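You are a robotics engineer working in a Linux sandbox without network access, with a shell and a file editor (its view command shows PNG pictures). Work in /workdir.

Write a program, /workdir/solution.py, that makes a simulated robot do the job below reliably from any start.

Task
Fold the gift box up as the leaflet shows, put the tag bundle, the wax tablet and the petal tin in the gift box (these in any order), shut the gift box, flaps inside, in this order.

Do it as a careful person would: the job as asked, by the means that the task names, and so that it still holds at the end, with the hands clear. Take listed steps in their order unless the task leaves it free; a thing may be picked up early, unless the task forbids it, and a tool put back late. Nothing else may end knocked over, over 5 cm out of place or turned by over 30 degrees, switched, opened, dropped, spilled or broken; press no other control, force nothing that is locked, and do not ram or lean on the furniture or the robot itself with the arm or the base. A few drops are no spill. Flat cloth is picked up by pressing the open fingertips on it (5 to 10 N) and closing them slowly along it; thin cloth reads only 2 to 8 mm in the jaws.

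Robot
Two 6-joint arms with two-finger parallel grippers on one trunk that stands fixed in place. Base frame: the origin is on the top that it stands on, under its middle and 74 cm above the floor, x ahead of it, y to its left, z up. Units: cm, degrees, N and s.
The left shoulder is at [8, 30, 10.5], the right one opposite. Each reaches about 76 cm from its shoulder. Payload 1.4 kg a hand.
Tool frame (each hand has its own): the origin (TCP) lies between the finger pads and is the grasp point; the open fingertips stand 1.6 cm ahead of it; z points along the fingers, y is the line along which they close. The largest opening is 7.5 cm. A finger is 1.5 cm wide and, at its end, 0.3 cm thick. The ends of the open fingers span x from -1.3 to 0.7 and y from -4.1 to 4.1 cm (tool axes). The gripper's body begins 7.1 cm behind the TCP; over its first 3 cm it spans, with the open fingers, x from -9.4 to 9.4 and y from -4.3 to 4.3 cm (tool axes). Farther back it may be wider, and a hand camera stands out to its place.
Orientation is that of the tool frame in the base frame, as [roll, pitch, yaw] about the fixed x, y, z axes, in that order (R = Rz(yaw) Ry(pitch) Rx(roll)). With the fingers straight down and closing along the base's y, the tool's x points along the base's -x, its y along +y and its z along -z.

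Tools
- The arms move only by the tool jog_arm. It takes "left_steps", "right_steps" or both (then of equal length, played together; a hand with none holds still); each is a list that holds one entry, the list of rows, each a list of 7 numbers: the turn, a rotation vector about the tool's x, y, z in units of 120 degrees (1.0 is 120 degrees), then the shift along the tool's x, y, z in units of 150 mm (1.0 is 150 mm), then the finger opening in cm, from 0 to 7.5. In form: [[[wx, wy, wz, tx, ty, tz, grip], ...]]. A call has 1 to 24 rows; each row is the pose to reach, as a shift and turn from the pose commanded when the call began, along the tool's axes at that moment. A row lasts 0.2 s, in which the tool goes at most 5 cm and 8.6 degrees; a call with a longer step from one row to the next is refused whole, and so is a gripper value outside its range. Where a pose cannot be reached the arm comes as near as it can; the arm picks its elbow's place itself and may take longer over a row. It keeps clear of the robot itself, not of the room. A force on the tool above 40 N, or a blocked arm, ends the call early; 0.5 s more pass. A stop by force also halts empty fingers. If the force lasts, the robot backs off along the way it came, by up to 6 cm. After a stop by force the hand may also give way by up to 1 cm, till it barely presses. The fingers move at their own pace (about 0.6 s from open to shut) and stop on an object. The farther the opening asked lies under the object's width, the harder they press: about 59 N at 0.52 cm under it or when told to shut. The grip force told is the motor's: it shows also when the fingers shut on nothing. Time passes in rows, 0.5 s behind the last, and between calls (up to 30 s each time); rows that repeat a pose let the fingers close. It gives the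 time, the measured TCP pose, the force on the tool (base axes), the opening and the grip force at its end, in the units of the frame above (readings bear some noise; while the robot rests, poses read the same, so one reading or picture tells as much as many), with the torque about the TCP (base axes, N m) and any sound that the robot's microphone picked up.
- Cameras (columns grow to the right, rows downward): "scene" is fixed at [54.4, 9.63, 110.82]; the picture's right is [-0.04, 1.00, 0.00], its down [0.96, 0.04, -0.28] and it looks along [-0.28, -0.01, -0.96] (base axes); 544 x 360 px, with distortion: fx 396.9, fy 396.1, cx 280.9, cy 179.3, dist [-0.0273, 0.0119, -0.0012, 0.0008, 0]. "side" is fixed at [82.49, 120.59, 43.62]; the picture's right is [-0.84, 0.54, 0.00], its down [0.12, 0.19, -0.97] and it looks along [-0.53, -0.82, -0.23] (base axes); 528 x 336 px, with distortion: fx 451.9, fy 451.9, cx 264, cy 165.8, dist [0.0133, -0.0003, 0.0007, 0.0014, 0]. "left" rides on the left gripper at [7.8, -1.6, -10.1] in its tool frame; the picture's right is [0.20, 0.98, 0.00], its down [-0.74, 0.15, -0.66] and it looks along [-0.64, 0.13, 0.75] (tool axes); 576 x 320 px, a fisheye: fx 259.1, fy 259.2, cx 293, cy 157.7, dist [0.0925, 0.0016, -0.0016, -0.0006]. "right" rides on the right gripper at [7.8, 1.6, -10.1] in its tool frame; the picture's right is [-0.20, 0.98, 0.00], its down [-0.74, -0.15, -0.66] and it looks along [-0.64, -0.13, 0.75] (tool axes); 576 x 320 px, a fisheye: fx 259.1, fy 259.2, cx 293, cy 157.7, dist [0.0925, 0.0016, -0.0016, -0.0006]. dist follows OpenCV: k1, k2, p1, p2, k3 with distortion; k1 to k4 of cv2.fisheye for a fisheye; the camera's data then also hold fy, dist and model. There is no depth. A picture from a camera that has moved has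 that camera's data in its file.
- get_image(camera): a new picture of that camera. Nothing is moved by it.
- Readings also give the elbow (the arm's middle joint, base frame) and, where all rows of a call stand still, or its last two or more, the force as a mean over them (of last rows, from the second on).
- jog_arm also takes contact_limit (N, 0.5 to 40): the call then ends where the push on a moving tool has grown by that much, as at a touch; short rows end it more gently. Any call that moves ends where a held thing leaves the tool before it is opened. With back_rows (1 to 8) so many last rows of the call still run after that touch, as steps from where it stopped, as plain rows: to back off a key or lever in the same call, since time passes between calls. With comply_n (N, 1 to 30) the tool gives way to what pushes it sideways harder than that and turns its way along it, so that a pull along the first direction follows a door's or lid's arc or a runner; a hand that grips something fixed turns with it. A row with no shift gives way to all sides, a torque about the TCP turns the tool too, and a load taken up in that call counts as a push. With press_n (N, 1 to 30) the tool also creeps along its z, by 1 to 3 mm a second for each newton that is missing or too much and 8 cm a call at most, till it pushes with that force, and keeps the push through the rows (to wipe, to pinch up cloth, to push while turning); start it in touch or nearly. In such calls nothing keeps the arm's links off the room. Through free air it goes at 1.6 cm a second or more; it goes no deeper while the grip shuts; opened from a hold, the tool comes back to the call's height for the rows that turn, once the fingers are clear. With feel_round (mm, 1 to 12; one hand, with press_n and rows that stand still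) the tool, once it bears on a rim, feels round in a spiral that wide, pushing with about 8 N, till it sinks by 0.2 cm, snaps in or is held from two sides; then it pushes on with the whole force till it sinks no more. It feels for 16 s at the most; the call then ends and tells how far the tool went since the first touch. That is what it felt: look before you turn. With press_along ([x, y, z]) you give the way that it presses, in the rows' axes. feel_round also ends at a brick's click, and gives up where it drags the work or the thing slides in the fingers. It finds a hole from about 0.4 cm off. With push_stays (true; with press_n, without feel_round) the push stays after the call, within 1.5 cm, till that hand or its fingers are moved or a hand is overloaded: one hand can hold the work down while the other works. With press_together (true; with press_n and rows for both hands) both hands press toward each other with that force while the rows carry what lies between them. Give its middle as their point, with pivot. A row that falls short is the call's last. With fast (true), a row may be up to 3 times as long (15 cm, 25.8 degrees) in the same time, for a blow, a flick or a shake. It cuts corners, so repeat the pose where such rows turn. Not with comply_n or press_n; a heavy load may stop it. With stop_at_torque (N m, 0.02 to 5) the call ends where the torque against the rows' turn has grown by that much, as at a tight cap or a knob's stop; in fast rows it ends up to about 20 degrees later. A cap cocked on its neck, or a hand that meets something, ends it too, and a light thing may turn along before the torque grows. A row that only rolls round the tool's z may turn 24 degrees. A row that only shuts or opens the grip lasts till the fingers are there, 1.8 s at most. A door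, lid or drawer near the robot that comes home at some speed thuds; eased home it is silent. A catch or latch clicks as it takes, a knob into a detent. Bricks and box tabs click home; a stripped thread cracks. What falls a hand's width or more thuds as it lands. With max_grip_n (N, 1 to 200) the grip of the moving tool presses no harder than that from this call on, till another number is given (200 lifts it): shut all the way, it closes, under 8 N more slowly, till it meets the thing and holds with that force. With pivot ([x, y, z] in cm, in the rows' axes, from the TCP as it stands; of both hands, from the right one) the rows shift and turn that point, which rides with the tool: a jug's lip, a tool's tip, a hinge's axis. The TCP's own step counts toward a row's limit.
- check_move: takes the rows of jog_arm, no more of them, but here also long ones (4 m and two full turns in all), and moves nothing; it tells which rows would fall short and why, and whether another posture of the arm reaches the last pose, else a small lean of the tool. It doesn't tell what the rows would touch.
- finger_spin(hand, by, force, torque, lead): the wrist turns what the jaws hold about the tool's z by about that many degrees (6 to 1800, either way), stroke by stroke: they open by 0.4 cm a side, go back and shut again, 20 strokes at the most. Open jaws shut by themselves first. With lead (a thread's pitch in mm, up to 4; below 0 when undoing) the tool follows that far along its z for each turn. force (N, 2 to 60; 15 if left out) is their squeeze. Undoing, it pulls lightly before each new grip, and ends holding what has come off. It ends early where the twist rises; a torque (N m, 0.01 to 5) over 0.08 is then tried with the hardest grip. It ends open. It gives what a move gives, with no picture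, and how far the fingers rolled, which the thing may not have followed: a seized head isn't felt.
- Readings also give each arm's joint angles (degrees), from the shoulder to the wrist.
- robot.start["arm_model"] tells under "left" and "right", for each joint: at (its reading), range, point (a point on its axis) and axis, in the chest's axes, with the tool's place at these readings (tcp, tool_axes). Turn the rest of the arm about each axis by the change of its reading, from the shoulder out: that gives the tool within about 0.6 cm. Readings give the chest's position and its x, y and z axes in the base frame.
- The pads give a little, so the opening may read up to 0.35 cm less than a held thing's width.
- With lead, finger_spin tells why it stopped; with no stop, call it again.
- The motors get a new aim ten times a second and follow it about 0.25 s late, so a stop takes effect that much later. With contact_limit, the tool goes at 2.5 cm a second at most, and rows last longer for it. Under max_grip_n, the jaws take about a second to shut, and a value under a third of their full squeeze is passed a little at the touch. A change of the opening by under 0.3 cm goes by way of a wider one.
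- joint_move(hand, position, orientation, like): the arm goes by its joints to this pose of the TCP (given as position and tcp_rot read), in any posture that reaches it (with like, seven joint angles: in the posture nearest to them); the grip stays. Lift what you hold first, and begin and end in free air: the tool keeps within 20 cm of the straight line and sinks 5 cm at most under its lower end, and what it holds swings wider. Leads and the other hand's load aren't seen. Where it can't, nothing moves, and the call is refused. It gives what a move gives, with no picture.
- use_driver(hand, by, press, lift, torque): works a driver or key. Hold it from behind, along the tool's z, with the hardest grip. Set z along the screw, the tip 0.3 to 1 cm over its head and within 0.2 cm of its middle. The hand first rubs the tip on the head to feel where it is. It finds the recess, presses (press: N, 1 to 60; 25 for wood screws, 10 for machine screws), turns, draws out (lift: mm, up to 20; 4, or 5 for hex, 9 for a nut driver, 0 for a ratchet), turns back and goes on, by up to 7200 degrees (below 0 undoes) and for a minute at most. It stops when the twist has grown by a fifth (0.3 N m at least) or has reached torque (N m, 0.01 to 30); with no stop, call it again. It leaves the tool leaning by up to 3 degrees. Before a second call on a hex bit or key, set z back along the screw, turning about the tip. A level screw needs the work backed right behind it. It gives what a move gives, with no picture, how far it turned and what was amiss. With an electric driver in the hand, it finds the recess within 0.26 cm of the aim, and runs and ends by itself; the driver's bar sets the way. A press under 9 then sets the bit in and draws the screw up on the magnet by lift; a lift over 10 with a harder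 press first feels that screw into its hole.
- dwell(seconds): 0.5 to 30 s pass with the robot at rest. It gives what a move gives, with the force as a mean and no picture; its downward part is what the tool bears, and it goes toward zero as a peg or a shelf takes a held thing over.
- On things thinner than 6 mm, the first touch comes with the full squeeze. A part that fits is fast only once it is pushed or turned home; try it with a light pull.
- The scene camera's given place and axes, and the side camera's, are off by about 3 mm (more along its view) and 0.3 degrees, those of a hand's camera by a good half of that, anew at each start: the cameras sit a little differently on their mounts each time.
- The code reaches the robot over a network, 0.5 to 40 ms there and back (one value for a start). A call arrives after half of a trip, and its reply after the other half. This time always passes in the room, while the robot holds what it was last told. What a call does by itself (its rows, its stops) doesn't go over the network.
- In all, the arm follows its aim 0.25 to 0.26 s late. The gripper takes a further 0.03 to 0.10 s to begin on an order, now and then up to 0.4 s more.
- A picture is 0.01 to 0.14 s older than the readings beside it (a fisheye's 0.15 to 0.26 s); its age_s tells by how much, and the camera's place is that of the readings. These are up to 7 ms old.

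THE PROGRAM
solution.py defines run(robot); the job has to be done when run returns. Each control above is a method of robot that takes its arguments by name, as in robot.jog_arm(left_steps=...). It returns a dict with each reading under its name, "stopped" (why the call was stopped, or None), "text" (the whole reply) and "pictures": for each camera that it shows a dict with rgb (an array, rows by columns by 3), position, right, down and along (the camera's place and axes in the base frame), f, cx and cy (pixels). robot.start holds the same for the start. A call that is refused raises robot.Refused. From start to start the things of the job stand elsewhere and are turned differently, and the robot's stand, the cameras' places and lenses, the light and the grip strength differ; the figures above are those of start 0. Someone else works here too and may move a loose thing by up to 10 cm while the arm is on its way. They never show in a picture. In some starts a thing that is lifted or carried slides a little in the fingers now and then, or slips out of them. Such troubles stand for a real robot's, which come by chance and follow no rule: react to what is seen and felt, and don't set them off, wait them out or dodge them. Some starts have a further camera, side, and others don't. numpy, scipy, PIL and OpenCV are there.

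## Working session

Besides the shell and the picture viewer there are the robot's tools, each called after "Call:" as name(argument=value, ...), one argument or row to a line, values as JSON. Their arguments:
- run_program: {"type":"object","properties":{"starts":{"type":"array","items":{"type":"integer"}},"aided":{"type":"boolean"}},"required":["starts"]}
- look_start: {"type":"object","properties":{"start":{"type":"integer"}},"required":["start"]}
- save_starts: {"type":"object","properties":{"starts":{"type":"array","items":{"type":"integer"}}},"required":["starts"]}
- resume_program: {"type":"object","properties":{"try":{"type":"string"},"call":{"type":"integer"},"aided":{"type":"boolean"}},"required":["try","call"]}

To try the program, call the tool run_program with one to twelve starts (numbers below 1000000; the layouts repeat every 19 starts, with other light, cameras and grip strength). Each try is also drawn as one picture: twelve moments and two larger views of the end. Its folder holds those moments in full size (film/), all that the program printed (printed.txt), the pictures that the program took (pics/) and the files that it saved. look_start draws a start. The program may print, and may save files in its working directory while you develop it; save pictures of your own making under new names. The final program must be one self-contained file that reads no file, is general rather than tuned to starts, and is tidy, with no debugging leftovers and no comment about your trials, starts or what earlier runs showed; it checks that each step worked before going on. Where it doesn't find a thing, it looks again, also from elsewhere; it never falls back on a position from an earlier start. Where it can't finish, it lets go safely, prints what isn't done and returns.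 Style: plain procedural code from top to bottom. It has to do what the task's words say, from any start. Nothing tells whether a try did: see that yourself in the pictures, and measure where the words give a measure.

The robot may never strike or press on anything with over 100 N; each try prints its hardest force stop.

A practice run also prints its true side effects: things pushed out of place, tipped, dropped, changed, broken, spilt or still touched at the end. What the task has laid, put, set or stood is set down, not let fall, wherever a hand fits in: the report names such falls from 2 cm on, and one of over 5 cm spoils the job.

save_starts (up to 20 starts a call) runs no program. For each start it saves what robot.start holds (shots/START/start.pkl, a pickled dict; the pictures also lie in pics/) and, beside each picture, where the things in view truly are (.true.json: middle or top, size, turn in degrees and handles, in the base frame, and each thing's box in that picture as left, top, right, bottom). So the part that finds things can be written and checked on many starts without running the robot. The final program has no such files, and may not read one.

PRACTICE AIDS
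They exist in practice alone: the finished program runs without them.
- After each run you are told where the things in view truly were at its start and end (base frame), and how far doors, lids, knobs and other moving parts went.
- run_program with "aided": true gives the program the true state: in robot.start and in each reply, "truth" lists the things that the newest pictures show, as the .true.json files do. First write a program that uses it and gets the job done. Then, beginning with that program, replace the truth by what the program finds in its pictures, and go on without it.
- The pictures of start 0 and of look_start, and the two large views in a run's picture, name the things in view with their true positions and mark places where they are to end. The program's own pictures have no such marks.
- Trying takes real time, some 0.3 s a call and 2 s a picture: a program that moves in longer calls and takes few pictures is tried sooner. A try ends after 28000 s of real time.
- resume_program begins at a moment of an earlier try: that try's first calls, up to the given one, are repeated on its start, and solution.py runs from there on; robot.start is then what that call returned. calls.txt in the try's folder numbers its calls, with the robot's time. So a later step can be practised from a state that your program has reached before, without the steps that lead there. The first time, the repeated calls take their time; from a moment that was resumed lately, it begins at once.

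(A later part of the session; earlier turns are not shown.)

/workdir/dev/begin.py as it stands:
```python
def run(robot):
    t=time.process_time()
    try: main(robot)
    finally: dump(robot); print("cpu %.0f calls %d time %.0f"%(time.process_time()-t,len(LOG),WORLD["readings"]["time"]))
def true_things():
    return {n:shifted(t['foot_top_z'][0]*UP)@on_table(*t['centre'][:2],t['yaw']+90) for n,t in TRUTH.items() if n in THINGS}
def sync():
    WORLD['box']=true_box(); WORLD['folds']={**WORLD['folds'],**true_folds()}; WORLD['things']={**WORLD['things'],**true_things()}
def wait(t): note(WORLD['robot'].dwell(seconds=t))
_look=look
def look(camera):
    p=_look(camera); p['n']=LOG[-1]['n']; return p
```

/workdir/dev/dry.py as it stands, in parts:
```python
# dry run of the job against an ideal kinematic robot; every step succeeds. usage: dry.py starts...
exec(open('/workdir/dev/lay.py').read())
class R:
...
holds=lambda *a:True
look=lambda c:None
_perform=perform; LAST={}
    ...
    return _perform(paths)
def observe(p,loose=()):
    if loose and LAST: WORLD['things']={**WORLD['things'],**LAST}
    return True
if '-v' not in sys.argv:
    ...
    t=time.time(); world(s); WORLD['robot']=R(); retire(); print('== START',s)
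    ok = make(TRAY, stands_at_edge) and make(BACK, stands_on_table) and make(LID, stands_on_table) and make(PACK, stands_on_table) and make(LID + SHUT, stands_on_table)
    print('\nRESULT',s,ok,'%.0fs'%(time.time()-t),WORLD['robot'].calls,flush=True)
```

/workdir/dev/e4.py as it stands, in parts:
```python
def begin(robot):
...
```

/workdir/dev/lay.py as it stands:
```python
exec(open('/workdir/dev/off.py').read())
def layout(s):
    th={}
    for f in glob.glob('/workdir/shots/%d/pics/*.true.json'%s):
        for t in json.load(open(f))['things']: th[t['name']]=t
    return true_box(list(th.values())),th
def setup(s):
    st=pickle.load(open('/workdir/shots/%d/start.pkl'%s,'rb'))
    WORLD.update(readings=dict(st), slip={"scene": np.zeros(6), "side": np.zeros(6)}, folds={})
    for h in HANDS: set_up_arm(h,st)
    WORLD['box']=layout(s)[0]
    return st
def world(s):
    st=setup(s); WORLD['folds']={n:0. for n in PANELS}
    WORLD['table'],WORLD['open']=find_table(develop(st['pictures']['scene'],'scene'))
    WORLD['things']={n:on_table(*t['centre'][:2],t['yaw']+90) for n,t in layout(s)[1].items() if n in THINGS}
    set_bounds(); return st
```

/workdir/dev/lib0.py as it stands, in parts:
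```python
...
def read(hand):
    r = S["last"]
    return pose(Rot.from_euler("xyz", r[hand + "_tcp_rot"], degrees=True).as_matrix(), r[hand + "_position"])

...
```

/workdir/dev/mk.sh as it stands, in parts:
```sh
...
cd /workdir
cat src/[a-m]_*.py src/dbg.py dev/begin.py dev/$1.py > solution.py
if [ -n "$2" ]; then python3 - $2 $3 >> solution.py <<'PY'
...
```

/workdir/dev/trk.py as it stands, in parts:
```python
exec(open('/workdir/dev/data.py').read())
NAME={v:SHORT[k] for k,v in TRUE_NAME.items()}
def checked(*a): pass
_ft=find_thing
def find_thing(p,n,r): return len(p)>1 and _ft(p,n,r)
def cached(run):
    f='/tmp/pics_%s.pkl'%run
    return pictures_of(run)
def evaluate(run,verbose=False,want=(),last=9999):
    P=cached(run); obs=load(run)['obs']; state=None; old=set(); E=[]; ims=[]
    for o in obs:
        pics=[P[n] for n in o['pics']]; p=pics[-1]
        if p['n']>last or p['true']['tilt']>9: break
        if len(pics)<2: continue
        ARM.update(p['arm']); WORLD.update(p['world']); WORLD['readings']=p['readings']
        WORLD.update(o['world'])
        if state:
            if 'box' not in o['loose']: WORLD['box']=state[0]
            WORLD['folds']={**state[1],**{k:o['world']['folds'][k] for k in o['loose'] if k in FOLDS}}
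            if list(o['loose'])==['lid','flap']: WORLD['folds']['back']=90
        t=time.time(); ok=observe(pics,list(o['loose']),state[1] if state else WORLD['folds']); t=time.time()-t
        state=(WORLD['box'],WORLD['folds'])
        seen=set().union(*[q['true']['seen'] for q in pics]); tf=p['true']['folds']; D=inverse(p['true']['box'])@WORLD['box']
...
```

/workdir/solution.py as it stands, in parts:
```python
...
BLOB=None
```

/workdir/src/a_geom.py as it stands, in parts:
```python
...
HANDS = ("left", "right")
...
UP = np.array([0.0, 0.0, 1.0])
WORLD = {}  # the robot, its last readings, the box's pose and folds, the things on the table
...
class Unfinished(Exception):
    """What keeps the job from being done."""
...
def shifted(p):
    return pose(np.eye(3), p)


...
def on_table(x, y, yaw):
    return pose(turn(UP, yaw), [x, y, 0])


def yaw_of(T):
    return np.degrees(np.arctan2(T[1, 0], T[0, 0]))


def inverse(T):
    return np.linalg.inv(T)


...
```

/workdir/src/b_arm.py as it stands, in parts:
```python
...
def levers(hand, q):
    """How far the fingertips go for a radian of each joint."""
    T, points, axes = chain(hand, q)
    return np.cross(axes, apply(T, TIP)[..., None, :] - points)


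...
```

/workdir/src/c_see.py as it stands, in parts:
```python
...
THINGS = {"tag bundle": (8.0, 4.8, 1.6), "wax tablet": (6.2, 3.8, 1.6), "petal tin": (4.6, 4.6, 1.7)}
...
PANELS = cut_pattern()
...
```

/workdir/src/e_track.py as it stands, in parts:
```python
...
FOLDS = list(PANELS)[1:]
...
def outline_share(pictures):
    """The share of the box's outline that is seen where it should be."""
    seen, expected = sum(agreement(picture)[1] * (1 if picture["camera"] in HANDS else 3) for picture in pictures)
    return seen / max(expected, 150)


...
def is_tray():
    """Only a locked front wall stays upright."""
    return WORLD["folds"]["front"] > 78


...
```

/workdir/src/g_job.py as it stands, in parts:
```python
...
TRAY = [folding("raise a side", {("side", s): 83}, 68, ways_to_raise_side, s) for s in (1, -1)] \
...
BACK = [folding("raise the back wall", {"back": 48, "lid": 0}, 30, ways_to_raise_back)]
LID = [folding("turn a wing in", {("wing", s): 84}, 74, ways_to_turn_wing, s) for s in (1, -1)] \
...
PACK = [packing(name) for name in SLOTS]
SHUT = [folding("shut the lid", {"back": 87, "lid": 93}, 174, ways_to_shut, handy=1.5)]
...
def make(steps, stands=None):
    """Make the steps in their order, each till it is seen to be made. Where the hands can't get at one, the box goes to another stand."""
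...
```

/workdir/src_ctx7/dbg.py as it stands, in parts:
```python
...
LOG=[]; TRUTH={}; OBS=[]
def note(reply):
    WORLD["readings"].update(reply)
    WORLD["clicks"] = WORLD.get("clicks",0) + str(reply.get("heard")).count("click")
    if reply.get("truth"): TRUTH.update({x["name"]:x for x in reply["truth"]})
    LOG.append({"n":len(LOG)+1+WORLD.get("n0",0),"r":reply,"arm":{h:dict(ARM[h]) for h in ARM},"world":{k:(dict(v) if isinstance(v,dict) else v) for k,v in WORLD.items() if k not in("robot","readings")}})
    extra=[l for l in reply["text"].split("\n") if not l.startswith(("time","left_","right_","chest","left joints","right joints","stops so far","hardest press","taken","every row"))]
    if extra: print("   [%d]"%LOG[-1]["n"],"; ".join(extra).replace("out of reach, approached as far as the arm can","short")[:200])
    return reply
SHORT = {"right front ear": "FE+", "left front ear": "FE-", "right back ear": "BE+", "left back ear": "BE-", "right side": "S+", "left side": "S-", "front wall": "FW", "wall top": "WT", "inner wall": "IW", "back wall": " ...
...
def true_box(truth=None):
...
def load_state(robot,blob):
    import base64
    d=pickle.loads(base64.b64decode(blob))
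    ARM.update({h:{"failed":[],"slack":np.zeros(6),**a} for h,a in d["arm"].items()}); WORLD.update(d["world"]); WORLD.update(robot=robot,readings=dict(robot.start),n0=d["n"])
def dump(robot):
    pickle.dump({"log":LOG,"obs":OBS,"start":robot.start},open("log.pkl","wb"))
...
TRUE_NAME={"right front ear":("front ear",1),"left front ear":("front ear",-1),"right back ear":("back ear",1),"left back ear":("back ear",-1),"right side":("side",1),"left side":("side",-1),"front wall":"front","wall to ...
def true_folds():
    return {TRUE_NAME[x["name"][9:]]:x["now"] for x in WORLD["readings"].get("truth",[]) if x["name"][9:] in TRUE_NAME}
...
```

```bash
cd /workdir && python3 - <<'EOF'
def sub(f,a,b,n=1):
    s=open(f).read(); assert s.count(a)>=1,(f,a); open(f,'w').write(s.replace(a,b) if n==0 else s.replace(a,b,n))
d='src/dbg.py'
s=open(d).read()
s=s+'''NAME={v:SHORT[k] for k,v in TRUE_NAME.items()}
def true_things():
    return {n:shifted(t['foot_top_z'][0]*UP)@on_table(*t['centre'][:2],t['yaw']+90) for n,t in TRUTH.items() if n in THINGS}
def checked(pictures,loose,expected,before,seen):
    OBS.append({'pics':[p['n'] for p in pictures],'loose':loose,'before':before,'world':{k:expected[k] for k in ('box','folds','things')}})
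    out="[%d] see %s%s %.2f"%(pictures[-1]['n'],"" if seen else "UNSEEN ",",".join(NAME.get(k,k[:3]) for k in loose),outline_share(pictures))
    out+="".join(" %s=%.0f"%(NAME[k],WORLD['folds'][k]) for k in loose if k in FOLDS)
    D=inverse(expected['box'])@WORLD['box']
    if np.hypot(*D[:2,3])>0.5 or abs(yaw_of(D))>2: out+=" moved(%.1f %.1f %.1f)"%(D[0,3],D[1,3],yaw_of(D))
    for p in pictures:
        if p['camera'] in HANDS and len(pictures)<4:
            out+=" sl%s(%.1f %.1f %.1f)"%(p['camera'][0],*(WORLD['box'][:3,:3].T@(np.radians(p['slack'])@levers(p['camera'],p['joints']))))
    if TRUTH:
        D=inverse(true_box())@WORLD['box']; out+=" ERR box(%.2f %.2f %.1f)"%(D[0,3],D[1,3],yaw_of(D))
        out+="".join(" %s %.0f/%.0f"%(NAME[k],WORLD['folds'][k],v) for k,v in true_folds().items() if abs(v-WORLD['folds'][k])>5)
        for n,T in true_things().items():
            if n in WORLD['things']:
                D=inverse(T)@WORLD['things'][n]
                if n in loose or np.hypot(*D[:2,3])>0.7: out+=" %s(%.1f %.1f %.0f)"%(n[:3],D[0,3],D[1,3],yaw_of(D))
    print(out)
'''
open(d,'w').write(s)
open('dev/begin.py','w').write('''import builtins
DIAG=open('diag.txt','w')
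def print(*a,**k):
    builtins.print(*a,**k,file=DIAG); DIAG.flush()
    if str(a[0]).startswith(('Not done','Done','cpu')): builtins.print(*a)
_run=run; _survey=survey
def survey(robot):
    if BLOB: load_state(robot,BLOB); resume()
    else: _survey(robot)
    after_survey()
def resume(): pass
def after_survey(): pass
def run(robot):
    t=time.process_time()
    try: _run(robot)
    finally: dump(robot); print("cpu %.0f calls %d time %.0f"%(time.process_time()-t,len(LOG),WORLD["readings"]["time"]))
def sync():
    WORLD['box']=true_box(); WORLD['folds']={**WORLD['folds'],**true_folds()}; WORLD['things']={**WORLD['things'],**true_things()}
def wait(t): note(WORLD['robot'].dwell(seconds=t))
_look=look
def look(camera):
    p=_look(camera); p['n']=LOG[-1]['n']; return p
''')
open('dev/all.py','w').write('')
open('dev/sur.py','w').write('def after_survey(): raise Unfinished("survey only")\n')
sub('dev/lay.py','slip={"scene": np.zeros(6), "side": np.zeros(6)}, folds={})','slip=np.zeros(6), folds={}, clicks=0)')
sub('dev/lay.py',"{n:0. for n in PANELS}","{n:0. for n in FOLDS}")
sub('dev/dry.py','''def observe(p,loose=()):
    if loose and LAST: WORLD['things']={**WORLD['things'],**LAST}
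''','''def observe(p,loose,before):
    if LAST: WORLD['things']={**WORLD['things'],**LAST}; LAST.clear()
    WORLD['clicks']=2*is_tray()
''')
sub('dev/dry.py','look=lambda c:None',"look=lambda c:{'camera':c,'slack':np.zeros(6)}")
sub('dev/dry.py','''    ok = make(TRAY, stands_at_edge) and make(BACK, stands_on_table) and make(LID, stands_on_table) and make(PACK, stands_on_table) and make(LID + SHUT, stands_on_table)
    print('\\nRESULT',s,ok,''','''    survey=lambda r:None; R.Refused=KeyboardInterrupt; run(WORLD['robot'])
    print('RESULT',s,''')
EOF
export OMP_NUM_THREADS=1 OPENBLAS_NUM_THREADS=1; python3 dev/dry.py 0 2>&1 | tail -20 | cut -c1-400; dev/mk.sh sur
```

```text
== START 0
raise a side inf;    rehearse [34.09  1.52] 0 [0.1 0.1 0.2 0.5 0.3 0.4 0.1 0.7 0.8]
move box withi 0.4l; raise a side 0.2l; raise a side 0.2r; turn an ear in 0.7l; turn an ear in 1.4l; turn an ear in 0.8r; turn an ear in 1.2r; raise front wa 0.2l; crease front w 2.0r; lock inner wal 2.2l; raise back wal 1.4l; turn a wing in 2.0l; turn a wing in inf;    rehearse [22. -4.] -85 [0.7]
   rehearse [25.  0.] -85 [0.6]
move box withi 0.7r; turn a wing in 1.7l; turn flap in inf;    rehearse [22. -4.] -120 [0.7]
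move box withi 0.5r; turn flap in 2.0l; put tag bundle inf;    rehearse [22. -4.] -40 [0.9 0.8 0.3]
move box withi 0.5r; put tag bundle 2.6r; put wax tablet 2.3r; put petal tin  0.9l; shut lid 2.2l;    rehearse [22. -4.] -85 [0.6]
move box withi 0.7r; shut lid 0.8l; Done: the gift box is folded, packed and shut.
RESULT 0 58s 307
```

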